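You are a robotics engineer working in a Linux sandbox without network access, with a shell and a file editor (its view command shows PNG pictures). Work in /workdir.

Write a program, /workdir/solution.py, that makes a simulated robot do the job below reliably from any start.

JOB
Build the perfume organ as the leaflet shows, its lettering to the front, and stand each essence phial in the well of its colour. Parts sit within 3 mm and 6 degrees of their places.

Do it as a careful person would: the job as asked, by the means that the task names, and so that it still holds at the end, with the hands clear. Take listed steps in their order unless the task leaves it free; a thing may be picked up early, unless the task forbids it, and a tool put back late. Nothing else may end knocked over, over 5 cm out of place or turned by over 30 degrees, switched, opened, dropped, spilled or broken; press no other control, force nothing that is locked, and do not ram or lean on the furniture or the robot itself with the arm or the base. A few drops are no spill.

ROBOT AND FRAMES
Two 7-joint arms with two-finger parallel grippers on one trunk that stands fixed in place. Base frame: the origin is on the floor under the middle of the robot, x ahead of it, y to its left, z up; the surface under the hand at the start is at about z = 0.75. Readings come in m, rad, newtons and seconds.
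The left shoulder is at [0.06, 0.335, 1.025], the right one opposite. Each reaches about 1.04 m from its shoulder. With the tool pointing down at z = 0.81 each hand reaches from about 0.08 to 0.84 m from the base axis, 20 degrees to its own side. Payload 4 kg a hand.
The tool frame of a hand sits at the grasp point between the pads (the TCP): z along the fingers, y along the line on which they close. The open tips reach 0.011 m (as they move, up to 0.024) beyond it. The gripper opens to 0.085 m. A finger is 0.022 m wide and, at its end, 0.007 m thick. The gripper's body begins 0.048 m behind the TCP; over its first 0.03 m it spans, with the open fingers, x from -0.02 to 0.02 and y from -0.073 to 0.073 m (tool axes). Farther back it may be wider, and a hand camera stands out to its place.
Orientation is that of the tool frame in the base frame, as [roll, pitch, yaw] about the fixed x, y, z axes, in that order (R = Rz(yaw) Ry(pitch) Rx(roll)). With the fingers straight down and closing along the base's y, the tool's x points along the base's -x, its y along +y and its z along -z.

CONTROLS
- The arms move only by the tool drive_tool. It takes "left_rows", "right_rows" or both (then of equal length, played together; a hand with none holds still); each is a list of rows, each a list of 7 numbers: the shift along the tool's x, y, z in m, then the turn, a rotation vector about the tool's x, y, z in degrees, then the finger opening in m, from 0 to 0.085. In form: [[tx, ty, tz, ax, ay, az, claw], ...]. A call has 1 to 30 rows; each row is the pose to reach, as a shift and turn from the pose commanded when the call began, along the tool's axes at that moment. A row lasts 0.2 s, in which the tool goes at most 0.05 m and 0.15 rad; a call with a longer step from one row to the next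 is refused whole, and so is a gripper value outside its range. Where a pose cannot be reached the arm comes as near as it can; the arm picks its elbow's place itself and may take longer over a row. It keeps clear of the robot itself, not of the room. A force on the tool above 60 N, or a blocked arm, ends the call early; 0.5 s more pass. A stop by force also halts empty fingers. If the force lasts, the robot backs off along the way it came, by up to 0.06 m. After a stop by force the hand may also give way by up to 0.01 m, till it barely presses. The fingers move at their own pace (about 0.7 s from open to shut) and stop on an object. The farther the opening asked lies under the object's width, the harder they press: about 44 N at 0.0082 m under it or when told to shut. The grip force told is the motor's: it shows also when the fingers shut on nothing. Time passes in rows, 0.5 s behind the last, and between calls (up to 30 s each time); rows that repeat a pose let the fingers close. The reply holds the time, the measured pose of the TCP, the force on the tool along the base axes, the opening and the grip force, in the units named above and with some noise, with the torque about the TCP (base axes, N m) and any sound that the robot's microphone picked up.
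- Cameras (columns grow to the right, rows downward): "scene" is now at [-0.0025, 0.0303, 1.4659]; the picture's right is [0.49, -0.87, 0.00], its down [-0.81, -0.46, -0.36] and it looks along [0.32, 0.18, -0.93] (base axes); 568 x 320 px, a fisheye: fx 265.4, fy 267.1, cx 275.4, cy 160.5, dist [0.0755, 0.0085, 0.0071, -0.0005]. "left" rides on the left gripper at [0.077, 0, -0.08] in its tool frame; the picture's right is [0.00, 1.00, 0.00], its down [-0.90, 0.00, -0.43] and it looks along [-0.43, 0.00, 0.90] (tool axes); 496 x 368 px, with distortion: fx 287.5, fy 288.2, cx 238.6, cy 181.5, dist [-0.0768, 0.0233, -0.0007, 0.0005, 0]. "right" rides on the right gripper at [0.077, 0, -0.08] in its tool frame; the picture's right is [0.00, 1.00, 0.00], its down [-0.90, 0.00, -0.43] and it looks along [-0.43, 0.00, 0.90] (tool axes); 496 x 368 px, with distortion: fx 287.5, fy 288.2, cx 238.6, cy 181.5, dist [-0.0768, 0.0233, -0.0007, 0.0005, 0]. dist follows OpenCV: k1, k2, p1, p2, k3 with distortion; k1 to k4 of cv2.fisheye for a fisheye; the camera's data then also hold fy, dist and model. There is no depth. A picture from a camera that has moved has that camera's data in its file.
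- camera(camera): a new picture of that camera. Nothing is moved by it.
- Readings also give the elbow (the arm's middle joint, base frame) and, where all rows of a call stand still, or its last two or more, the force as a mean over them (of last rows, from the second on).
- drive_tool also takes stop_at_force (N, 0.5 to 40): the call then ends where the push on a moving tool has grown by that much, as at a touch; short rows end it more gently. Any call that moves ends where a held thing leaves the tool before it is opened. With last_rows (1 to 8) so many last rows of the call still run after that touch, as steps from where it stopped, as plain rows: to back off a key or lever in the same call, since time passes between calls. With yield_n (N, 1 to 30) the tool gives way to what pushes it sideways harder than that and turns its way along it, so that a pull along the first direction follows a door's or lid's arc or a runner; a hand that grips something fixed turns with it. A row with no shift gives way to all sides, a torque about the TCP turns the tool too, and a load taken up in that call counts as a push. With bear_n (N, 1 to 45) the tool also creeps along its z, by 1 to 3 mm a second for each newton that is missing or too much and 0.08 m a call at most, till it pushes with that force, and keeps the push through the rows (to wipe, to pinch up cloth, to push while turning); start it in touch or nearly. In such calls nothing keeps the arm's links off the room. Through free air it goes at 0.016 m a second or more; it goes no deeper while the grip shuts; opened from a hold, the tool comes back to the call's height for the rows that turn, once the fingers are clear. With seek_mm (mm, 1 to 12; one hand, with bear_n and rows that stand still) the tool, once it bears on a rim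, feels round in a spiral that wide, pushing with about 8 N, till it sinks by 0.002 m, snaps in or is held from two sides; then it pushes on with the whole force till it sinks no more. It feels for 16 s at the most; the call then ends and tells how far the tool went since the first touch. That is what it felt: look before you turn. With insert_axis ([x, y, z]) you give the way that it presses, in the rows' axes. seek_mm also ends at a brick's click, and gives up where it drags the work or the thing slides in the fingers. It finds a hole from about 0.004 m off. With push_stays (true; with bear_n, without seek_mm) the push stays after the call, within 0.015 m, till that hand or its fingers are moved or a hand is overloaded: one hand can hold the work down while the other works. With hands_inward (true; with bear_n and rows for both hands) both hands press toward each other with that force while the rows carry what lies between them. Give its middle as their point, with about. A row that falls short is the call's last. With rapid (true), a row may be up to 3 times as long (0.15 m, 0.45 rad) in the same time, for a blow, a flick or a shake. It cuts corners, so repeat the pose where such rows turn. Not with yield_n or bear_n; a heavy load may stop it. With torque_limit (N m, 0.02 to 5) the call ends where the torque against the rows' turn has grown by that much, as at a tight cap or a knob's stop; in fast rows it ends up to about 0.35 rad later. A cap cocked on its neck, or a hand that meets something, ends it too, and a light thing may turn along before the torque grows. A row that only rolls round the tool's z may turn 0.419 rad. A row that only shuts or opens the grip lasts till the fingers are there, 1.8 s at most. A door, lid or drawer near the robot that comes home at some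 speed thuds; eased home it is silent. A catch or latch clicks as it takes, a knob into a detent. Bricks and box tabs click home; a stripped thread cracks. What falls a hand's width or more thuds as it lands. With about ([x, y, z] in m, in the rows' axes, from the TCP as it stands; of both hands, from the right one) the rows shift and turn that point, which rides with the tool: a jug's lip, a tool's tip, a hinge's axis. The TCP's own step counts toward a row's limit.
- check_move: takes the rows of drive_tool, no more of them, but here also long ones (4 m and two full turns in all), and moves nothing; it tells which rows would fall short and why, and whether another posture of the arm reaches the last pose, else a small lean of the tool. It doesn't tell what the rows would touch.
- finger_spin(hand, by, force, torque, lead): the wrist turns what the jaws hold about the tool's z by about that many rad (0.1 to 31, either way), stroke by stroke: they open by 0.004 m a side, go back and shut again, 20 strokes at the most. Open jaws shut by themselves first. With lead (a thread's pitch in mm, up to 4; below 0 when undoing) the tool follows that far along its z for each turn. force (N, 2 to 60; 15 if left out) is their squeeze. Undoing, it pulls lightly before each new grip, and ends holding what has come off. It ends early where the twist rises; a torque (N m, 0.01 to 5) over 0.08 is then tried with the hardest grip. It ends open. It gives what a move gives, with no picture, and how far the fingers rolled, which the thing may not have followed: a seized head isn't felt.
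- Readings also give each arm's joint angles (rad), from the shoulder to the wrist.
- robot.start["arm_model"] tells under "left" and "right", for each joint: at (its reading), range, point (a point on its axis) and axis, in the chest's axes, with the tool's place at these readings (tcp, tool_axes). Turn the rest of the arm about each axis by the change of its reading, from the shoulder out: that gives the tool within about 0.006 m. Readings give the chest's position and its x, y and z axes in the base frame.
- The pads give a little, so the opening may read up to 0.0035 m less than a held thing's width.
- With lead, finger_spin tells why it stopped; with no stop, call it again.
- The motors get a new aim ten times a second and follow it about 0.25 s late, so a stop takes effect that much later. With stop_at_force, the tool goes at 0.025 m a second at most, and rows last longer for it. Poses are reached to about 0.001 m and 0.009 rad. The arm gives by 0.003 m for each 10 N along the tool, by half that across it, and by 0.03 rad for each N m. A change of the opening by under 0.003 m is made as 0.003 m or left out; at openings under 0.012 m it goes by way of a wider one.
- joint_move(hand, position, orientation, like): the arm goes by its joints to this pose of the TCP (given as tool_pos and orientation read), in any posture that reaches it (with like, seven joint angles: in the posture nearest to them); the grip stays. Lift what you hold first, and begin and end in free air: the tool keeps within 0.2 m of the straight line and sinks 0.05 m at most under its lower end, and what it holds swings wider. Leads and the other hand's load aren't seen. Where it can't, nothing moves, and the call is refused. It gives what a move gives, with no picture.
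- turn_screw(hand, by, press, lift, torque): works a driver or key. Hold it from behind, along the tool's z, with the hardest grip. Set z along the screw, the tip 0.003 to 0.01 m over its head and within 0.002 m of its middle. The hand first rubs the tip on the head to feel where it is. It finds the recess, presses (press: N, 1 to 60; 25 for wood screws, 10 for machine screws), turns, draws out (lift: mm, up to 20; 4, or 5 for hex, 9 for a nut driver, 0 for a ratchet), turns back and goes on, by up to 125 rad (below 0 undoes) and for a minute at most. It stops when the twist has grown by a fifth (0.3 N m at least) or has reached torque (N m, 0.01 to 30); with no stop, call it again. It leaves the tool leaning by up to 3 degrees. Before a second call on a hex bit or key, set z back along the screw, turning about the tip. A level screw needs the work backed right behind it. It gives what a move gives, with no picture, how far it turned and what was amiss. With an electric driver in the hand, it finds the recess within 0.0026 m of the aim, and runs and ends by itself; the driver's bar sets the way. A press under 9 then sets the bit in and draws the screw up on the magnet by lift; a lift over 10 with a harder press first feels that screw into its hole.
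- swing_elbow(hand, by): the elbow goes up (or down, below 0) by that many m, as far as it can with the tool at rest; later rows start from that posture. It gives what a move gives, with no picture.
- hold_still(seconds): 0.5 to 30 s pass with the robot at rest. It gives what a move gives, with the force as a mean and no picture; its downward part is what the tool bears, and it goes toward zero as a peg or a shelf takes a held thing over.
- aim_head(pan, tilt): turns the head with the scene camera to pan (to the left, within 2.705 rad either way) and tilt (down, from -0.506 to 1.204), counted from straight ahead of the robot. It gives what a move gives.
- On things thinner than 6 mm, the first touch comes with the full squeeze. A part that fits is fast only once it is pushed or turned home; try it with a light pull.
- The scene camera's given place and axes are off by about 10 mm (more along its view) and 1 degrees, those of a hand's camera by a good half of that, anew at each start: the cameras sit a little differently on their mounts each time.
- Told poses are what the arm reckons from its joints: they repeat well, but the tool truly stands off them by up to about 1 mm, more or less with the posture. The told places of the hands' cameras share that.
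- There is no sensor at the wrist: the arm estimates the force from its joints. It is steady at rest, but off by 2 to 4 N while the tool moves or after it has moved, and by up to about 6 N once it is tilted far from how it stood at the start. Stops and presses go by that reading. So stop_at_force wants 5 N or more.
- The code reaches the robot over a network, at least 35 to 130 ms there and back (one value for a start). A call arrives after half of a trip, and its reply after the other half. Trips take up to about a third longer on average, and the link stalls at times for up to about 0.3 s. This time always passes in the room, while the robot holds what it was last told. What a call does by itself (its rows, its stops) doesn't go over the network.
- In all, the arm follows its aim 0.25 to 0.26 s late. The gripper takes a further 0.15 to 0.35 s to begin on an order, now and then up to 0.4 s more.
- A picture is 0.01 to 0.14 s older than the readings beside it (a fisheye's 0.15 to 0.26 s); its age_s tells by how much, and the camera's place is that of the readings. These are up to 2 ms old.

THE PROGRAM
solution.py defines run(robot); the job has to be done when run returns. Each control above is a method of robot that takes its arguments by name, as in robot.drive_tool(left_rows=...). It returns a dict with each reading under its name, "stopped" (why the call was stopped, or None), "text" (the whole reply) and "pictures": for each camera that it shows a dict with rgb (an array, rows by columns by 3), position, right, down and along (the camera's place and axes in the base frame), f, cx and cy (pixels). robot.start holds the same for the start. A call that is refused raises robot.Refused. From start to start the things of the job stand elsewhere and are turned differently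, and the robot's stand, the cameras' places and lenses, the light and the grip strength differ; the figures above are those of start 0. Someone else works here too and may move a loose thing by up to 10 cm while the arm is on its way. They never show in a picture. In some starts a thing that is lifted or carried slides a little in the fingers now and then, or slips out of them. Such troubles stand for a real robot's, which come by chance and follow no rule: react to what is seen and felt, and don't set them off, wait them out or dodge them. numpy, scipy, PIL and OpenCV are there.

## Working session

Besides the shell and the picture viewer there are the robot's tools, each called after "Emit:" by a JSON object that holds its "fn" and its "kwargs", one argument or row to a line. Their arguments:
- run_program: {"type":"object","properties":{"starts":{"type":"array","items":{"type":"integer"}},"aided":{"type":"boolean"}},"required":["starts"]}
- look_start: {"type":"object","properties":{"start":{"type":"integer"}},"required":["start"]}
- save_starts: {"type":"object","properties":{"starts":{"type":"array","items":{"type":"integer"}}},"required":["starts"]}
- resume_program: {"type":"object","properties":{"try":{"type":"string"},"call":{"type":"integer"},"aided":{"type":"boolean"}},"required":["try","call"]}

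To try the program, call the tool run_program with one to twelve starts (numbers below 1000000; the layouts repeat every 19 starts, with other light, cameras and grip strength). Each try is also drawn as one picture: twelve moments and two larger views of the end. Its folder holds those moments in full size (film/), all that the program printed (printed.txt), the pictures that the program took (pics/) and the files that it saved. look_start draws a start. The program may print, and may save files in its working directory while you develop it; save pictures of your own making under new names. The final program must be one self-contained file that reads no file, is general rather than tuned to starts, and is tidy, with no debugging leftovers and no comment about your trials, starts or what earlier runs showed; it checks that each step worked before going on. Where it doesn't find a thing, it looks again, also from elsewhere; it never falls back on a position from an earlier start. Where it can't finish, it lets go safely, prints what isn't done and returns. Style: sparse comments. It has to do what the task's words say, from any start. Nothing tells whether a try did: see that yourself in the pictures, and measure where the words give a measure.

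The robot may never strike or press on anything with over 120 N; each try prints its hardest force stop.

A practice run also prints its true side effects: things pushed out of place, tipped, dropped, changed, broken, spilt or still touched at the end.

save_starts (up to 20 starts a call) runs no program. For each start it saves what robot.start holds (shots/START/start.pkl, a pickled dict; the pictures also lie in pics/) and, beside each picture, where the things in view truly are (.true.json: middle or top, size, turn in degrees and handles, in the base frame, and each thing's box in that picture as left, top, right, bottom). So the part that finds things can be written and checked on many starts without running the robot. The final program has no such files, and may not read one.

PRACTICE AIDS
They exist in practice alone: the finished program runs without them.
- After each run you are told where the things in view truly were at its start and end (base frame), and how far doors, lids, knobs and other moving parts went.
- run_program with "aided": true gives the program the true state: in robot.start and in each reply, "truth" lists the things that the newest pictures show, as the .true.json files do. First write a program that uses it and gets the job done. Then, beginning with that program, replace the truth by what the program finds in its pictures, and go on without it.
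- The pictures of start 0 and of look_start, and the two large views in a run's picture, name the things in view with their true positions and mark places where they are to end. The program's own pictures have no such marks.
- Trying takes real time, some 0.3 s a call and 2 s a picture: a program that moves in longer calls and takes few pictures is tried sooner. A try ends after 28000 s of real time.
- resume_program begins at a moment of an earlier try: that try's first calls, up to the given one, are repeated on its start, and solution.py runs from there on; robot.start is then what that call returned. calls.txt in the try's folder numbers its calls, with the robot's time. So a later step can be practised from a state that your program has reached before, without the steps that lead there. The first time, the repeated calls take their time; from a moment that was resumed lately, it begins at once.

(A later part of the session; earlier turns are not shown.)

```bash
cd /workdir && cat src/c_vision.py src/d_search.py
```

```text
# ---------------------------------------------------------------- pictures and model fitting

MOUNT = pose([0.077, 0, -0.08], turn(Y, -25.48) @ turn(Z, 90))      # a hand camera in its tool's frame


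def camera_pose(picture):
    u, _, vt = np.linalg.svd(np.column_stack([picture['right'], picture['down'], picture['along']]))
    return pose(picture['position'], u @ vt)


def hue(rgb):
    r, g, b = np.moveaxis(np.log(np.asarray(rgb) + 8), -1, 0)
    return np.stack([r - g, b - g, (r + g + b) / 3], -1)


def likeness(rgb, tint):
    return np.exp(-0.5 * (((hue(rgb) - tint[0]) / tint[1]) ** 2).sum(-1))


class Eye:
    """What is known about one hand camera: its true mount, the error of its told place and its colour gains."""

    def __init__(self):
        self.fix, self.bias = np.eye(4), np.zeros(3)
        self.gain = np.ones(3)


class View:
    def __init__(self, picture, eye, width):
        self.eye, self.told = eye, shifted(camera_pose(picture), eye.bias)
        self.tool = self.told @ inverse(MOUNT)
        self.rgb = cv2.GaussianBlur(picture['rgb'].astype(np.float32), (0, 0), 0.6)
        self.focal = np.array([picture['f'], picture['fy']])
        self.centre = np.array([picture['cx'], picture['cy']])
        self.dist = picture['dist']
        self.hand = Thing(hand_shape(width, with_camera=False), self.tool)
        self.tints = {}

    @property
    def T(self):
        return self.told @ self.eye.fix

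    def project(self, points):
        q = apply(inverse(self.T), points)
        depth = np.maximum(q[..., 2], 1e-6)
        x, y = np.clip(q[..., 0] / depth, -2, 2), np.clip(q[..., 1] / depth, -2, 2)
        k1, k2, p1, p2, k3 = self.dist
        r = x * x + y * y
        bent = np.stack([x * k + 2 * p1 * x * y + p2 * (r + 2 * x * x),
                         y * k + p1 * (r + 2 * y * y) + 2 * p2 * x * y], -1)
        return bent * self.focal + self.centre

    def inside(self, uv, margin=3):
        height, width = self.rgb.shape[:2]
        return ((uv >= margin) & (uv <= [width - 1 - margin, height - 1 - margin])).all(-1)

    def sample(self, uv, image=None):
        uv = np.float32(uv)
        grid = uv.reshape(len(uv), -1, 2)
        out = cv2.remap(self.rgb if image is None else image, grid, None, cv2.INTER_LINEAR,
                        borderMode=cv2.BORDER_REPLICATE)
        return out.reshape(*uv.shape[:-1], -1)

    def free(self):
        """1 where the picture is not taken up by the hand."""
        height, width = self.rgb.shape[:2]
        rays = (np.mgrid[2:width:4, 2:height:4].T.reshape(-1, 2) - self.centre) / self.focal
        rays *= 1 - self.dist[0] * (rays ** 2).sum(1, keepdims=True)
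        covered = hidden(self.hand, apply(self.T, 0.3 * np.c_[rays, np.ones(len(rays))]), self.T[:3, 3], 3 * MM)
        return cv2.resize(np.float32(~covered).reshape(height // 4, -1), (width, height))

    def likeness(self, tint):
        if tint not in self.tints:
            self.tints[tint] = np.float32(likeness(self.rgb * self.eye.gain, tint))
        return self.tints[tint]

    def colour(self, points, others=()):
        """The median colour at those of the points that it sees, or None."""
        points = points[self.sees(points, others)]
        return np.median(self.sample(self.project(points)), 0) * self.eye.gain if len(points) > 2 else None

    def sees(self, points, others=(), own=None):
        ok = self.inside(self.project(points))
        if not ok.any():
            return ok
        eye, inside = self.T[:3, 3], points[ok]
        middle = inside.mean(0)
        way, girth = unit(eye - middle), norm(inside - middle).max()
        covered = hidden(own, inside, eye, -0.3 * MM) if own else np.zeros(len(inside), bool)
        for thing in others if own and own.shape is self.hand.shape else [self.hand, *others]:
            if norm(np.cross(thing.middle - eye, way)) < girth + thing.shape.ball[1]:
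                covered |= hidden(thing, inside, eye, 1.5 * MM)
        ok[ok] = ~covered
        return ok


def hidden(thing, points, eye, grow):
    """Which lines of sight from the points to the eye pass through the thing."""
    back = inverse(thing.T)
    start = apply(back, points)
    way = apply(back, eye) - start
    way[abs(way) < 1e-9] = 1e-9
    hit = np.zeros(len(start), bool)
    for lo, hi, is_round in thing.shape.solids:
        a, b = (lo - grow - start) / way, (hi + grow - start) / way
        enter = np.maximum(np.minimum(a, b).max(1), 0)
        leave = np.minimum(np.maximum(a, b).min(1), 1)
        through = enter < leave
        if is_round:
            t = np.clip(-(start * way)[:, :2].sum(1) / (way ** 2)[:, :2].sum(1), enter, leave)
            through &= norm((start + t[:, None] * way)[:, :2]) < hi[0] + grow
        hit |= through
    return hit


class Matches:
    """The picture's edge nearest to each visible edge sample of a thing, within reach pixels."""

    def __init__(self, view, thing, others, reach):
        self.view = view
        rows = thing.shape.contour(apply(inverse(thing.T), view.T[:3, 3]))
        world = apply(thing.T, rows[:, :3])
        R = thing.T[:3, :3]
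        uv = view.project(world)
        tangent = view.project(world + MM * rows[:, 3:6] @ R.T) - uv
        keep = view.sees(world, others, thing) & (norm(tangent) > 0.25 * view.focal[0] * MM / norm(world - view.T[:3, 3]))
        rows, world, uv, tangent = rows[keep], world[keep], uv[keep], unit(tangent[keep])
        self.index = np.flatnonzero(keep)
        self.points, self.normal = rows[:, :3], tangent[:, ::-1] * [1, -1]
        self.found, self.weight = uv, np.zeros(len(uv))
        if not len(uv):
            return
        steps = np.arange(-reach - 1, reach + 1.01, 0.5)
        across = uv[:, None] + steps[:, None] * self.normal[:, None]
        profile = sum(view.sample(across + k * tangent[:, None]) for k in (-1, 0, 1)) / 3
        slope = profile[:, 2:] - profile[:, :-2]
        strength = norm(slope) / np.sqrt(profile.mean((1, 2))[:, None] / 120 + 0.15)
        sign = np.sign(((view.project(world + MM * rows[:, 6:] @ R.T) - uv) * self.normal).sum(1))
        sign[norm(rows[:, 6:]) == 0] = 0
        left, mid, right = strength[:, :-2], strength[:, 1:-1], strength[:, 2:]
        peak = (mid >= left) & (mid > right) & (sign[:, None] * slope[:, 1:-1, 1] >= 0)
        best = np.argmax(peak * np.sqrt(mid) * np.exp(-0.5 * (steps[2:-2] / reach) ** 2), 1)
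        at = np.arange(len(uv)), best
        shift = 0.25 * (right[at] - left[at]) / np.maximum(2 * mid[at] - left[at] - right[at], 1e-6)
        self.found = uv + (steps[2:-2][best] + shift * peak[at])[:, None] * self.normal
        self.weight = peak[at] * np.clip((mid[at] - 3) / 9, 0, 1)

    def linearise(self, T):
        """Pixel errors at pose T, the samples' places, and how the errors grow as those move."""
        world = apply(T, self.points)
        uv = self.view.project(world)
        slope = np.stack([((self.view.project(world + 1e-5 * e) - uv) * self.normal).sum(1) for e in (X, Y, Z)], 1)
        return ((uv - self.found) * self.normal).sum(1), world, slope / 1e-5


# support: the share of the visible edge samples that the pictures confirm; weakest: that for its worst axis
Fit = collections.namedtuple('Fit', 'T support weakest count information')
WIDE = (8, 5, 3, 2, 2)


def jacobian(T, world, slope):
    local = slope @ T[:3, :3]
    return np.hstack([local, np.cross(apply(inverse(T), world), local)])


def fit(shape, start, views, others, spread, frame=None, reaches=(5, 3, 2, 2)):
    """Moves a shape onto its edges; spread says how freely, along and about the axes of frame or the base's."""
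    thing = Thing(shape, start)
    A = adjoint(inverse(pose(start[:3, 3]) if frame is None else frame) @ start)
    stiffness = A.T @ np.diag(1 / np.square(spread)) @ A
    views = [view for view in views if view.inside(view.project(apply(start, shape.inner))).any()]
    for reach in reaches:
        matches = [m for m in (Matches(view, thing, others, reach) for view in views) if len(m.points)]
        for scale in (0.5 * reach, 0.3 * reach, 0.2 * reach):
            H, g = stiffness.copy(), stiffness @ offset(start, thing.T)
            for m in matches:
                error, world, slope = m.linearise(thing.T)
                J, w = jacobian(thing.T, world, slope), m.weight / (1 + (error / scale) ** 2)
                H += J.T @ (J * w[:, None])
                g += J.T @ (w * error)
            thing.T = nudged(thing.T, -np.linalg.solve(H, g))
    good, count, firm, whole = 0, 0, np.zeros(2), np.full(2, 1e-9)
    for m in matches:
        error, _, slope = m.linearise(thing.T)
        confirmed, bearing = m.weight * (abs(error) < 0.9), (unit(slope) @ thing.T[:3, :2]) ** 4
        good, count = good + confirmed.sum(), count + len(error)
        firm, whole = firm + confirmed @ bearing, whole + bearing.sum(0)
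    return Fit(thing.T, good / max(count, 1), (firm / whole).min(), count, H)


def merit(found):
    return (found.support - 0.4) * found.count


def polish(shape, found, views, others, spread):
    """Shakes a middling fit out of a false hold."""
    kicks = np.eye(6)[[0, 0, 1, 1, 2, 5]] * np.c_[[0.0035, 0.007, 0.0035, 0.007, 0.004, 0.035]]
    for _ in range(3 if 0.36 < found.support < 0.68 else 0):
        best = max((fit(shape, moved(found.T, kick), views, others, spread) for kick in (*kicks, *-kicks)), key=merit)
        if best.support < found.support + 0.02:
            break
        found = best
    return found


def refit(shape, T, views, others, firm, loose, guesses, frame=None):
    """The fit close to T, unless one of the other guesses leads to a plainly better one."""
    kept = fit(shape, T, views, others, firm, frame, WIDE)
    if kept.support > 0.75 and kept.weakest > 0.45:
        return kept
    other = max((fit(shape, guess, views, others, loose, frame, WIDE) for guess in guesses), key=merit)
    dbg('   refit', *['| %.2f %.2f %d %s' % (f.support, f.weakest, f.count, offset(T, f.T) * 1000) for f in (kept, other)])  # DBG
    gain = max(other.support - kept.support, (other.weakest - kept.weakest) / 2.5)
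    plain = gain > np.interp(other.count, (200, 800), (0.2, 0.1))
    return other if plain and other.support > max(0.65, kept.support) else kept


# ---------------------------------------------------------------- searching the table

CELL = 0.0025
LOOSE = (0.01, 0.01, 0.006, 0.05, 0.05, 0.05)
TABLE = (0.12, 0.92, -0.54, 0.70)       # the region searched: x from, x to, y from, y to


def around(T, reach):
    x, y = T[:2, 3]
    return x - reach, x + reach, y - reach, y + reach


def level_plane(views, z, xs, ys):
    """For each view: where the cells of the level plane z lie in it, and how freely it sees them."""
    grid = np.stack(np.broadcast_arrays(xs[:, None], ys, z), -1)
    coarse = cv2.resize(grid, (len(ys) // 2, len(xs) // 2), interpolation=cv2.INTER_AREA)
    for view in views:
        uv = cv2.resize(np.float32(view.project(coarse)), (len(ys), len(xs)))
        inside = view.inside(uv, 4)
        if inside.any():
            yield view, uv, inside * view.sample(uv, view.free)[..., 0]


def edge_map(views, z, xs, ys):
    """Edge strength and direction (as a doubled angle) on the level plane z, over all views."""
    total, seen = np.zeros((len(xs), len(ys), 2), np.float32), np.full((len(xs), len(ys)), 0.1, np.float32)
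    for view, uv, free in level_plane(views, z, xs, ys):
        flat = cv2.GaussianBlur(view.sample(cv2.resize(uv, None, fx=2, fy=2)), (0, 0), 0.7)
        gx, gy = (cv2.Sobel(flat, -1, a, 1 - a, scale=1 / 8) for a in (0, 1))
        xx, yy, xy, light = (cv2.transform(a, np.ones((1, 3))) for a in (gx * gx, gy * gy, gx * gy, flat))
        edges = cv2.merge([a / (xx + yy + 20 + 0.25 * light) for a in (xx - yy, 2 * xy)])
        total += cv2.resize(edges, (len(ys), len(xs)), interpolation=cv2.INTER_AREA) * free[..., None]
        seen += free
    return cv2.split(total / np.maximum(seen, min(len(views), 3))[..., None])


def tint_map(views, z, xs, ys, tint):
    total, seen = np.zeros((len(xs), len(ys)), np.float32), np.full((len(xs), len(ys)), 0.1, np.float32)
    for view, uv, free in level_plane(views, z, xs, ys):
        total += view.sample(uv, view.likeness(tint))[..., 0] * free
        seen += free
    return total / seen


def scan(shape, rest, views, region, yaws):
    """The likely poses, best first and with their scores, of a shape that rests like pose rest on a level face."""
    above = rest[:3, 3] + [1e-3, 0, 10]
    rows = shape.contour(apply(inverse(rest), above))
    points, tangents = apply(rest, rows[:, :3]), rows[:, 3:6] @ rest[:3, :3].T
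    keep = np.flatnonzero((abs(tangents[:, 2]) < 0.75) & ~hidden(Thing(shape, rest), points, above, -0.3 * MM))
    keep = keep[np.linspace(0, len(keep) - 1, min(len(keep), 90)).astype(int)]
    points, tangents, core = points[keep], tangents[keep], apply(rest, shape.core)
    pad = int(norm(np.vstack([points, core])[:, :2]).max() / CELL) + 2
    nx, ny = (2 * int((b - a) / CELL / 2) for a, b in (region[:2], region[2:]))
    xs, ys = (start + CELL * np.arange(-pad, n + pad) for start, n in ((region[0], nx), (region[2], ny)))

    def layers(points, make, *more):
        levels = np.round(points[:, 2] / 0.005)
        maps = {k: make(views, points[levels == k, 2].mean(), xs, ys, *more) for k in set(levels)}
        return [maps[k] for k in levels]

    def gather(points, maps, weights):
        total = np.zeros((nx, ny), np.float32)
        for (i, j, _), part, weight in zip(np.round(points / CELL).astype(int) + pad, maps, weights):
            cv2.scaleAdd(part[i:i + nx, j:j + ny], weight / len(points), total, total)
        return total

    (along, askew), tints = zip(*layers(points, edge_map)), layers(core, tint_map, shape.tint)
    best, best_yaw = np.zeros((nx, ny), np.float32), np.zeros((nx, ny))
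    for yaw in yaws:
        R = turn(Z, yaw).T
        doubled = 2 * (np.arctan2(tangents[:, 1], tangents[:, 0]) + np.radians(yaw + 90))
        score = gather(points @ R, along, np.cos(doubled)) + gather(points @ R, askew, np.sin(doubled))
        if len(core):
            score *= np.clip(gather(core @ R, tints, np.ones(len(core))) / 0.45, 0.2, 1) ** 2
        best_yaw[score > best] = yaw
        best = np.maximum(best, score)
    peaks = np.argwhere((best == cv2.dilate(best, np.ones((5, 5)))) & (best > 0.03))
    return [(best[i, j], pose([xs[i + pad], ys[j + pad], 0], turn(Z, best_yaw[i, j])) @ rest)
            for i, j in sorted(peaks, key=lambda at: -best[tuple(at)])[:100]]


def colours(thing, views, others):
    """The hue at each of the thing's marks, or NaN where no picture shows it."""
    found = []
    for points, facing, least in thing.shape.marks:
        points, facing = apply(thing.T, points), thing.T[:3, :3] @ facing
        seen = [view.colour(points, others) for view in views if unit(view.T[:3, 3] - points.mean(0)) @ facing >= least]
        seen = [colour for colour in seen if colour is not None]
        found.append(np.median(hue(seen), 0) if seen else [np.nan] * 3)
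    return np.reshape(found, (-1, 3))


def base_near(view, near, height):
    """The base's fit to one picture alone, as a list of one or none; the camera may be well off along its view."""
    yaws = yaw_of(near) + np.arange(-4, 5, 2)
    hits = [T for up in (0, -0.01, 0.01, -0.02, 0.02)
            for _, T in scan(BASE, pose((height + up) * Z), [view], around(near, 0.04), yaws)[:2]]
    fits = sorted((fit(BASE, T, [view], [], LOOSE) for T in hits), key=merit)
    return [found for found in fits[-1:] if found.support > 0.85 and found.count > 120]


def find_base(views, height):
    """The base's pose by the picture that shows it best, or None; only its ring tells which way round it is."""
    hits = [(score, view, T) for view in views for score, T in scan(BASE, pose(height * Z), [view], TABLE, range(0, 360, 2))[:2]]
    ways = np.eye(4), shifted(HALF_TURN, 2 * CHANNEL_Y * MM * Y)
    fits = [found for _, view, T in sorted(hits, key=lambda hit: -hit[0])[:5] for way in ways
            for found in base_near(view, T @ way, height) if found.count > 180]
    return max(fits, key=merit).T if fits else None


def calibrate(eye, base, views):
    """Solves for the camera's mount and the base's pose by the base and the finger tips; returns how many views agree."""
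    wobble = np.diag(np.square([0.2 * MM] * 3 + [0.0007] * 3))
    for stray in (0.035, 0.015, 0.006, 0.006):
        H = np.diag(1 / np.square([0.008] * 3 + [0.02] * 3 + [0.1, 0.1, 0.1, 0.002, 0.002, 1]))
        g = H @ np.r_[offset(np.eye(4), eye.fix), offset(level(base.T), base.T)]
        agreeing = 0
        for view, seen in views.items():
            found = fit(base.shape, view.T @ seen, [view], [], LOOSE, reaches=(3, 2))
            views[view] = inverse(view.T) @ found.T
            if found.support < 0.75 or found.count < 80 or norm(offset(base.T, found.T)[:2]) > stray:
                continue
            agreeing += 1
            # How the base seems to move as the mount does, in the base's axes.
            A = adjoint(inverse(views[view]))
            W = np.linalg.inv(np.linalg.inv(found.information) + A @ wobble @ A.T)
            J = np.hstack([A, -np.eye(6)])
            H += J.T @ W @ J
            g += J.T @ W @ offset(base.T, found.T)
            tips = fit(view.hand.shape, view.tool, [view], [], [0.005] * 3 + [1e-5] * 3, reaches=(8, 4, 2))
            if tips.support > 0.8:
                J = np.hstack([adjoint(inverse(view.tool) @ view.T)[:3], np.zeros((3, 6))]) / (0.5 * MM)
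                H += J.T @ J
                g += J.T @ offset(view.tool, tips.T)[:3] / (0.5 * MM)
        step = -np.linalg.solve(H, g)
        eye.fix, base.T = nudged(eye.fix, step[:6]), nudged(base.T, step[6:])
    return agreeing
```

```bash
cd /workdir && cat src/e_scene.py src/f_joints.py
```

```text
# ---------------------------------------------------------------- what stands where

BASE, CHEEK, TIER, CREST = base_shape(), cheek_shape(), tier_shape(), crest_shape()
PHIAL, POT, LEAFLET = phial_shape(), pot_shape(), leaflet_shape()
SHAPES = (BASE, LEAFLET, CHEEK, TIER, CREST, PHIAL, POT)
STANDING = (0.004, 0.004, 0.001, 0.004, 0.004, 0.03)
FLAT = (0.004, 0.004, 0.003, 0.0005, 0.0005, 0.03)
MAT = 0.009                     # how far the mat under the base stands above the table
LEDGES = 0.0185 + 0.016 * np.arange(7)      # about these heights the organ has faces that things can land on


class Part(Thing):
    """A thing of the job: the hues of its marks, its seat on another part, and what must be in place before it."""

    def __init__(self, name, shape, hues=(), on=None, seat=(0, 0, 0), needs=()):
        super().__init__(shape, None, name)
        self.last = None        # its pose before it went missing
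        self.lead = None        # while it is missing: a point where something like it was glimpsed
        self.snag = 0.0         # the height at which the finger tips have met something beside it
        self.hues, self.on, self.seat, self.needs = np.reshape(hues, (-1, 3)), on, pose(np.array(seat) * MM), needs

    @property
    def home(self):
        return self.on.T @ self.seat

    @property
    def ready(self):
        return self.on is not None and self.on.T is not None and all(part.placed for part in self.needs)

    @property
    def placed(self):
        if self.on is None or self.T is None or self.on.T is None:
            return False
        D = inverse(self.home) @ self.T
        return norm(D[:3, 3]) < 3 * MM and lean_of(D) < 4.5 and (abs(yaw_of(D)) < 4.5 or not self.shape.period)

    def mismatch(self, hues):
        """How far these hues are from the part's own; about 1 is usual."""
        costs = np.minimum((((hues - self.hues) / (0.13, 0.15, 0.3)) ** 2).mean(1), 12)
        return np.nanmean(costs) if np.isfinite(costs).any() else 3.0 * len(costs)


def askew(shape, T):
    """Poses near T, with one end or side raised."""
    size = np.ptp(shape.corners, axis=0)
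    turns = [turn(axis, sign * min(np.degrees(0.01 / length), 8)) for axis, length in ((X, size[1]), (Y, size[0]))
             for sign in (-1, 1)]
    return [T, shifted(T, 0.01 * Z)] + [shifted(T @ pose(R=R), up * Z) for R in turns for up in (0, 0.005)]


@functools.lru_cache(maxsize=None)
def carcass(parts):
    """The base with these parts in their seats, as one shape; till both cheeks stand, the board's edges count too."""
    s = base_shape()
    for part in parts:
        s.join(part.shape, part.seat[:3, 3])
    if len(parts) < 2:
        for out, half, length in ((Y, 109.85, 130), (-Y, 109.85, 130), (X, 134.7, 105), (-X, 134.7, 105)):
            middle, along = half * out + BOARD * Z, length * np.cross(Z, out)
            s.arris(middle - along, middle + along, 2, out, Z)
    return s


class Scene:
    def __init__(self):
        self.level = 0.759
        self.base, self.leaflet = Part('base', BASE), Part('leaflet', LEAFLET, [DARK_WOOD[0]])
        seats = [(0, CHANNEL_Y + (front + back) / 2, BOARD + top) for front, back, top in STEPS]
        cheeks = [Part(f'{side} cheek', CHEEK, [DARK_WOOD[0]], self.base, (x, CHANNEL_Y, BOARD))
                  for side, x in (('left', -SPAN), ('right', SPAN))]
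        tiers = [Part(name, TIER, [COLOURS[name]] + [COLOURS[well] - 0.6 * Z for well in wells], self.base, seat, cheeks)
                 for (name, wells), seat in zip(ROWS.items(), seats)]
        crest = Part('crest', CREST, [PLATE, CREST_BACK], self.base, seats[3], cheeks)
        phials = [Part(f'{well} phial', PHIAL, [COLOURS[well]], tier, (x, 0, WELL_FLOOR), [tier])
                  for tier in tiers[::-1] for x, well in zip(WELLS, ROWS[tier.name])]
        pot = Part('strip pot', POT, [AMBER[0], PAPER], self.base, (0, RING_Y, BOARD))
        self.steps = [cheeks, *([tier] for tier in tiers), [crest], phials, [pot]]
        self.parts = [part for step in self.steps for part in step]
        self.things = [self.base, self.leaflet, *self.parts]

    def known(self, *but):
        return [thing for thing in self.things if thing.T is not None and thing not in but]

    def missing(self, shape=None):
        return [thing for thing in self.things if thing.T is None and shape in (None, thing.shape)]

    def bears(self, part):
        return any(other.placed and part in other.needs for other in self.parts)

    def put(self, thing, T):
        """Gives a thing a new pose, or None if it is gone; what is seated on it goes along."""
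        for part in self.parts:
            if part.on is thing and part.placed:
                self.put(part, None if T is None else T @ inverse(thing.T) @ part.T)
        thing.T, thing.last = T, thing.T

    def body(self, thing):
        """The shape by which a thing is measured, for the base with the frame built on it; and the other things."""
        built = tuple(part for part in self.parts if part.on is thing and part.shape in (CHEEK, TIER) and part.placed)
        return carcass(built) if thing is self.base else thing.shape, self.known(thing, *built)

    def shown(self, thing, view):
        shape, others = self.body(thing)
        return view.sees(apply(thing.T, shape.inner), others).mean() > (0.4 if thing is self.base else 0.6)

    def confirm(self, thing, views, hands=()):
        """The thing's pose by these pictures, or None if they show that it is no longer about where it was."""
        shape, others = self.body(thing)
        others += hands
        found = refit(shape, thing.T, views, others, STANDING, LOOSE, askew(shape, thing.T))
        if found.count < 10:
            return thing.T
        hues = colours(Thing(thing.shape, found.T), views, others)
        alike = found.support > 0.62 or np.isnan(hues).all() or thing.mismatch(hues) < 6
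        dbg('  confirm', thing.name, [v.n for v in views], '%.2f %.2f' % (found.support, found.weakest), found.count, 'hue %.1f' % thing.mismatch(hues), change(thing.T, found.T) * 1000)  # DBG
        keep(views[-1], thing.name, [Thing(thing.shape, found.T)], others)  # DBG
        return found.T if alike and found.support > 0.8 * thing.shape.least and found.weakest > 0.22 else None

    def review(self, views, region=TABLE):
        """Brings all that these pictures show well up to date."""
        for thing in sorted(self.things, key=lambda thing: thing.shape is not CHEEK):
            buried = thing.shape is CHEEK and self.bears(thing)
            if thing.T is not None and thing is not self.leaflet and not buried:
                if sum(self.shown(thing, view) for view in views) > 1:
                    self.put(thing, self.confirm(thing, views))
                    if thing.placed and not thing.shape.period:
                        thing.T = thing.home
        self.search(views, region)

    def search(self, views, region=TABLE):
        """Looks for all missing things: first standing on the table or in a seat, then as they may have fallen."""
        table, ledges = [self.level - MAT / 2], self.level + LEDGES
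        for thing in self.things:
            thing.lead = None
        for shape in filter(self.missing, SHAPES):
            fits = self.in_seats(shape, views) + self.resting(shape, shape.rests[0], table, views, region)
            for part, found in self.identify(shape, fits, views).items():
                part.T = found.T
        for shape in filter(self.missing, SHAPES[2:]):
            fits = [found for rest in shape.rests[1:] for found in self.resting(shape, rest, table, views, region)]
            plain = sum(found.support > 0.68 for found in self.identify(shape, fits, views).values())
            if plain < len(self.missing(shape)) and self.base.T is not None:
                fits += [found for rest in shape.rests
                         for found in self.resting(shape, rest, ledges, views, around(self.base.T, 0.15))]
            for part, found in self.identify(shape, fits, views).items():
                part.T = found.T
        # The cheeks are alike: each is named after the channel that it stands in.
        a, b = self.steps[0]
        if a.ready and any(T is not None and norm((T - home)[:3, 3]) < 0.02 for T, home in ((a.T, b.home), (b.T, a.home))):
            a.T, a.last, b.T, b.last = b.T, b.last, a.T, a.last

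    def in_seats(self, shape, views):
        known = self.known()
        return [refit(shape, part.home, views, known, STANDING, LOOSE, askew(shape, part.home))
                for part in self.parts if part.shape is shape and part.ready and not part.placed]

    def resting(self, shape, rest, heights, views, region):
        """Fits of the shape where it may rest like this at about one of these heights."""
        known, fits, R = self.known(), [], rest[:3, :3]
        yaws = range(0, max(shape.period, 1), 2) if rest is shape.rests[0] else range(0, 360, 2 if shape.period else 6)
        hits = sorted((hit for z in heights for hit in scan(shape, shifted(rest, z * Z), views, region, yaws)),
                      key=lambda hit: -hit[0])
        free = (T for _, T in hits if not Thing(shape, shifted(T, MAT / 2 * Z)).clashes(known))
        for T in itertools.islice(free, len(self.missing(shape)) + 6):
            found = max((fit(shape, shifted(T, Z * up), views, known, LOOSE) for up in (-MAT / 2, MAT / 2)),
                        key=lambda f: f.support)
            if found.support > 0.42:
                found = fit(shape, found.T, views, known, LOOSE)
            flat = turn(Z, yaw_of(found.T[:3, :3] @ R.T)) @ R
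            flat = fit(shape, pose(Thing(shape, found.T).middle - flat @ shape.ball[0], flat), views, known, FLAT)
            fits.append(flat if flat.support > found.support - 0.05 else found)
        fits.sort(key=merit, reverse=True)
        if shape.period and sum(found.support > 0.68 for found in fits) < len(self.missing(shape)):
            fits[:4] = [polish(shape, found, views, known, LOOSE) for found in fits[:4]]
        return [found for found in fits
                if not Thing(shape, found.T).clashes(known) and bottom(shape, found.T) > self.level - 2.5 * MAT]

    def identify(self, shape, fits, views):
        """Tells by the colours which fit is which missing part, and which way round."""
        wanted, known, chosen = self.missing(shape), self.known(), {}
        alike = [other for other in known if other.shape is shape]
        for found in sorted(fits, key=lambda found: (found.support > shape.least, merit(found)), reverse=True):
            thing = Thing(shape, found.T)
            if found.support > 0.38 and found.count > 30 and not thing.clashes(alike + list(chosen)):
                chosen[thing] = found
        costs, turned = np.zeros((len(wanted), len(chosen))), {}
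        for j, (thing, found) in enumerate(chosen.items()):
            others = known + [other for other in chosen if other is not thing and chosen[other].support > shape.least]
            ways = [T for twin in shape.twins for T in [thing.T @ twin] if abs(lean_of(T) - lean_of(thing.T)) < 60]
            hues = [colours(Thing(shape, T), views, others) for T in ways]
            for i, part in enumerate(wanted):
                cost = [part.mismatch(seen) for seen in hues]
                costs[i, j], turned[i, j] = min(cost), found._replace(T=ways[np.argmin(cost)])
                if min(cost) < 2.5 and part.lead is None:
                    part.lead = thing.middle
                if found.support < shape.least or shape.period == 180 and np.ptp(cost) < 0.8:
                    costs[i, j] = np.inf
        pairs = zip(*linear_sum_assignment(np.minimum(costs, 2.5) + 0.1 * np.arange(len(chosen))))
        pairs = list(pairs); [dbg('  found', wanted[i].name, '%.2f hue %.1f lean %.0f' % (turned[i, j].support, costs[i, j], lean_of(turned[i, j].T)), turned[i, j].T[:3, 3] * 1000) for i, j in pairs if costs[i, j] < 2.5]  # DBG
        return {wanted[i]: turned[i, j] for i, j in pairs if costs[i, j] < 2.5}


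class Room:
    """The known things, and where the missing ones last stood, as obstacles."""

    def __init__(self, scene, *but, hands=()):
        ghosts = [Thing(thing.shape, thing.last) for thing in scene.missing() if thing.last is not None and thing not in but]
        self.things = scene.known(*but) + ghosts + list(hands)
        self.cloud = np.vstack([np.zeros((0, 3))] + [apply(thing.T, thing.shape.skin) for thing in self.things])
        unseen = ghosts + [Thing(thing.shape, shifted(thing.shape.rests[0], scene.level * Z)) for thing in scene.missing()]
        self.floor = max([scene.level + STRIPS_TOP * MM] + [apply(thing.T, thing.shape.corners)[:, 2].max() for thing in unseen])

    def gap(self, shape, T):
        return shape.distance(apply(inverse(T), self.cloud))

    def screened(self, points, T):
        """The share of the points that something hides from the camera of a hand at pose T."""
        eye = apply(T, MOUNT[:3, 3])
        near = [thing for thing in self.things if norm(thing.middle - eye) < thing.shape.ball[1] + 0.2]
        return np.any([np.zeros(len(points))] + [hidden(thing, points, eye, 2 * MM) for thing in near], 0).mean()

    def leeway(self, shape, T):
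        """The gap, also to whatever may have come to stand on the table unseen."""
        return min(apply(T, shape.corners)[:, 2].min() - self.floor, self.gap(shape, T))

# ---------------------------------------------------------------- the arms

DOWN = np.diag([-1.0, 1.0, -1.0])
OPEN = 0.085
SWIVEL = 18                     # by how many degrees an easy posture has the elbow leaning outward
EASY = 140                      # the left hand's heading in the middle of its wrist's range
HOVER = 0.07                    # how far above a grip the hand stops to look


def aimed(heading, tilt=0.0):
    """Tool axes for a hand whose camera faces this heading; tilt tips the fingers that way."""
    return turn(Z, heading) @ turn(Y, -tilt) @ DOWN


def watching(point, distance, R):
    """The tool pose with axes R whose camera has the point in the middle of its picture."""
    return pose(point - R @ apply(MOUNT, distance * Z), R)


def between(A, B, lap=0, step=0.04, angle=0.12):
    """Poses from A to B, going lap further times round the vertical."""
    D = B[:3, :3] @ A[:3, :3].T
    twist = np.degrees(np.arctan2(D[1, 0] - D[0, 1], D[0, 0] + D[1, 1])) + 360 * lap
    swing = rotvec(A[:3, :3].T @ turn(Z, -twist) @ B[:3, :3])
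    way = B[:3, 3] - A[:3, 3]
    count = max(1, int(np.ceil(max(norm(way) / step, (abs(np.radians(twist)) + norm(swing)) / angle))))
    return [pose(A[:3, 3] + s * way, turn(Z, s * twist) @ A[:3, :3] @ Rotation.from_rotvec(s * swing).as_matrix())
            for s in np.arange(1, count + 1) / count]


class Joints:
    """The arm's chain, to foresee which ways of the tool it can follow."""

    def __init__(self, model, chest, sign):
        self.sign = sign
        self.zero, self.range = np.array(model['at']), np.array(model['range'])
        self.points = apply(chest, model['point'])
        self.axes = unit(np.array(model['axis']) @ chest[:3, :3].T)
        self.tool = chest @ pose(model['tcp'], Rotation.from_matrix(np.transpose(model['tool_axes'])).as_matrix())

    def chain(self, q):
        turns = Rotation.from_rotvec(self.axes * (q - self.zero)[:, None]).as_matrix()
        T, axes, points = np.eye(4), [], []
        for R, axis, point in zip(turns, self.axes, self.points):
            axes.append(T[:3, :3] @ axis)
            points.append(apply(T, point))
            T = T @ pose(point - R @ point, R)
        return T @ self.tool, np.array(axes), np.array(points)

    def forward(self, q):
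        T, axes, points = self.chain(q)
        return T, np.vstack([np.cross(axes, T[:3, 3] - points).T, axes.T])

    def swivel(self, q):
        """By how many degrees the elbow leans outward from its highest place."""
        _, shoulder, _, elbow, _, wrist, _ = self.chain(q)[2]
        side = unit(np.cross(Z, wrist - shoulder))
        up = unit(np.cross(wrist - shoulder, side))
        return np.degrees(np.arctan2(self.sign * side @ (elbow - shoulder), up @ (elbow - shoulder)))

    def wrist(self, T):
        """Where the wrist is from the shoulder, with the tool at pose T."""
        return T[:3, 3] - 0.3 * T[:3, 2] - self.points[1]

    def ascent(self, T, z):
        """Poses that lead from T to height z: straight up as far as the arm reaches, then in toward the shoulder."""
        wrist, rise = self.wrist(T), max(z - T[2, 3], 0)
        out = norm(wrist[:2])
        lift = np.clip(np.sqrt(max(0.728 ** 2 - out ** 2, 0)) - wrist[2], 0, rise)
        inward = out - np.sqrt(max(0.675 ** 2 - (wrist[2] + rise) ** 2, 0.1))
        return [shifted(T, lift * Z)] + [shifted(T, np.r_[-inward / out * wrist[:2], rise])] * int(inward > 0)

    def posture(self, T):
        """Joint angles for pose T with the elbow leaning a little outward, or None."""
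        x, y, _ = self.wrist(T)
        q = np.array([-self.sign * np.arctan2(y, x) - 0.35, 0.6, -0.5, 1.4, 0.3, 1.4, 0.0])
        start = self.forward(q)[0]
        for target in between(start, T, step=0.08, angle=0.3) + [T] * 5:
            F, J = self.forward(q)
            lean = self.swivel(q)
            slope = [(self.swivel(q + 1e-4 * e) - lean) / 1e-4 for e in np.eye(7)[:4]] + [0] * 3
            error = np.r_[change(F, target), np.clip(SWIVEL - lean, -10, 10)]
            J = np.vstack([J, slope])
            q = q + J.T @ np.linalg.solve(J @ J.T + 1e-4 * np.eye(7), error)
        q = np.radians(wrap(np.degrees(q)))
        return q if norm(error[:6]) < 0.002 and self.room(q) > 0.06 else None

    def room(self, q):
        return min((q - self.range[:, 0]).min(), (self.range[:, 1] - q).min())

    def follow(self, q, poses, margin):
        """The last joint angles on this way, or None unless the joints keep this margin to their ends."""
        for target in poses:
            for _ in range(3):
                T, J = self.forward(q)
                error = change(T, target)
                q = q + J.T @ np.linalg.solve(J @ J.T + 1e-4 * np.eye(6), error)
            if norm(error[:3]) > 0.002 or self.room(q) < margin:
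                return None
        return q

    def legs(self, q, corners):
        """The legs of a way through the corner poses that the joints can follow, or None."""
        legs, margin = [], 0.06 if self.room(q) > 0.06 else self.room(q) - 0.1
        for A, B in zip(corners, corners[1:]):
            for lap in (0, 1, -1) if norm(rotvec(inverse(A) @ B)) > 0.1 else (0,):
                leg = between(A, B, lap)
                end = self.follow(q, leg, margin)
                if end is not None:
                    break
            else:
                return None
            legs, q = legs + [leg], end
        return legs

    def perch(self, T, z):
        """A pose near T at height z, with the tool upright, in which the joints have room to all sides."""
        x, y = np.clip(T[:2, 3] * [1, self.sign], (0.38, 0.05), (0.48, 0.45))
        return pose([x, y * self.sign, z], aimed(yaw_of(T) + 180))

    def detours(self, A, B):
        """Lists of poses to pass between A and B, for ever more awkward turns of the tool."""
        half = between(A, B, step=norm(B[:3, 3] - A[:3, 3]) / 1.5 + MM, angle=10)[0]
        inner = shifted(half, X * (0.42 - half[0, 3] + 0.3 * half[0, 2]))
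        hub = pose(self.perch(half, half[2, 3])[:3, 3], aimed(EASY * self.sign))
        return [], [inner], [hub], [self.perch(A, A[2, 3]), hub, self.perch(B, B[2, 3])]


def route(room, bodies, joints, q, start, end):
    """The lowest clear way up, across and down for the hand and its load (shapes and their poses on the tool)."""
    def clear(T):
        return all(room.leeway(shape, T @ at) > 0.018 for shape, at in bodies)

    for detour in range(4):
        for top in np.arange(min(start[2, 3], end[2, 3], 1.2), 1.21, 0.02):
            up, down = joints.ascent(start, top), joints.ascent(end, top)
            corners = [*up, *joints.detours(up[-1], down[-1])[detour], *down[::-1]]
            if all(map(clear, corners)):
                legs = joints.legs(q, [start, *corners, end])
                if legs is None or any(room.gap(bodies[0][0], T) < 0 for T in legs[-1]):
                    break
                if all(clear(T) for leg in legs[1:-1] for T in leg):
                    route.detour = detour  # DBG
                    return [T for leg in legs for T in leg]
    return None
```

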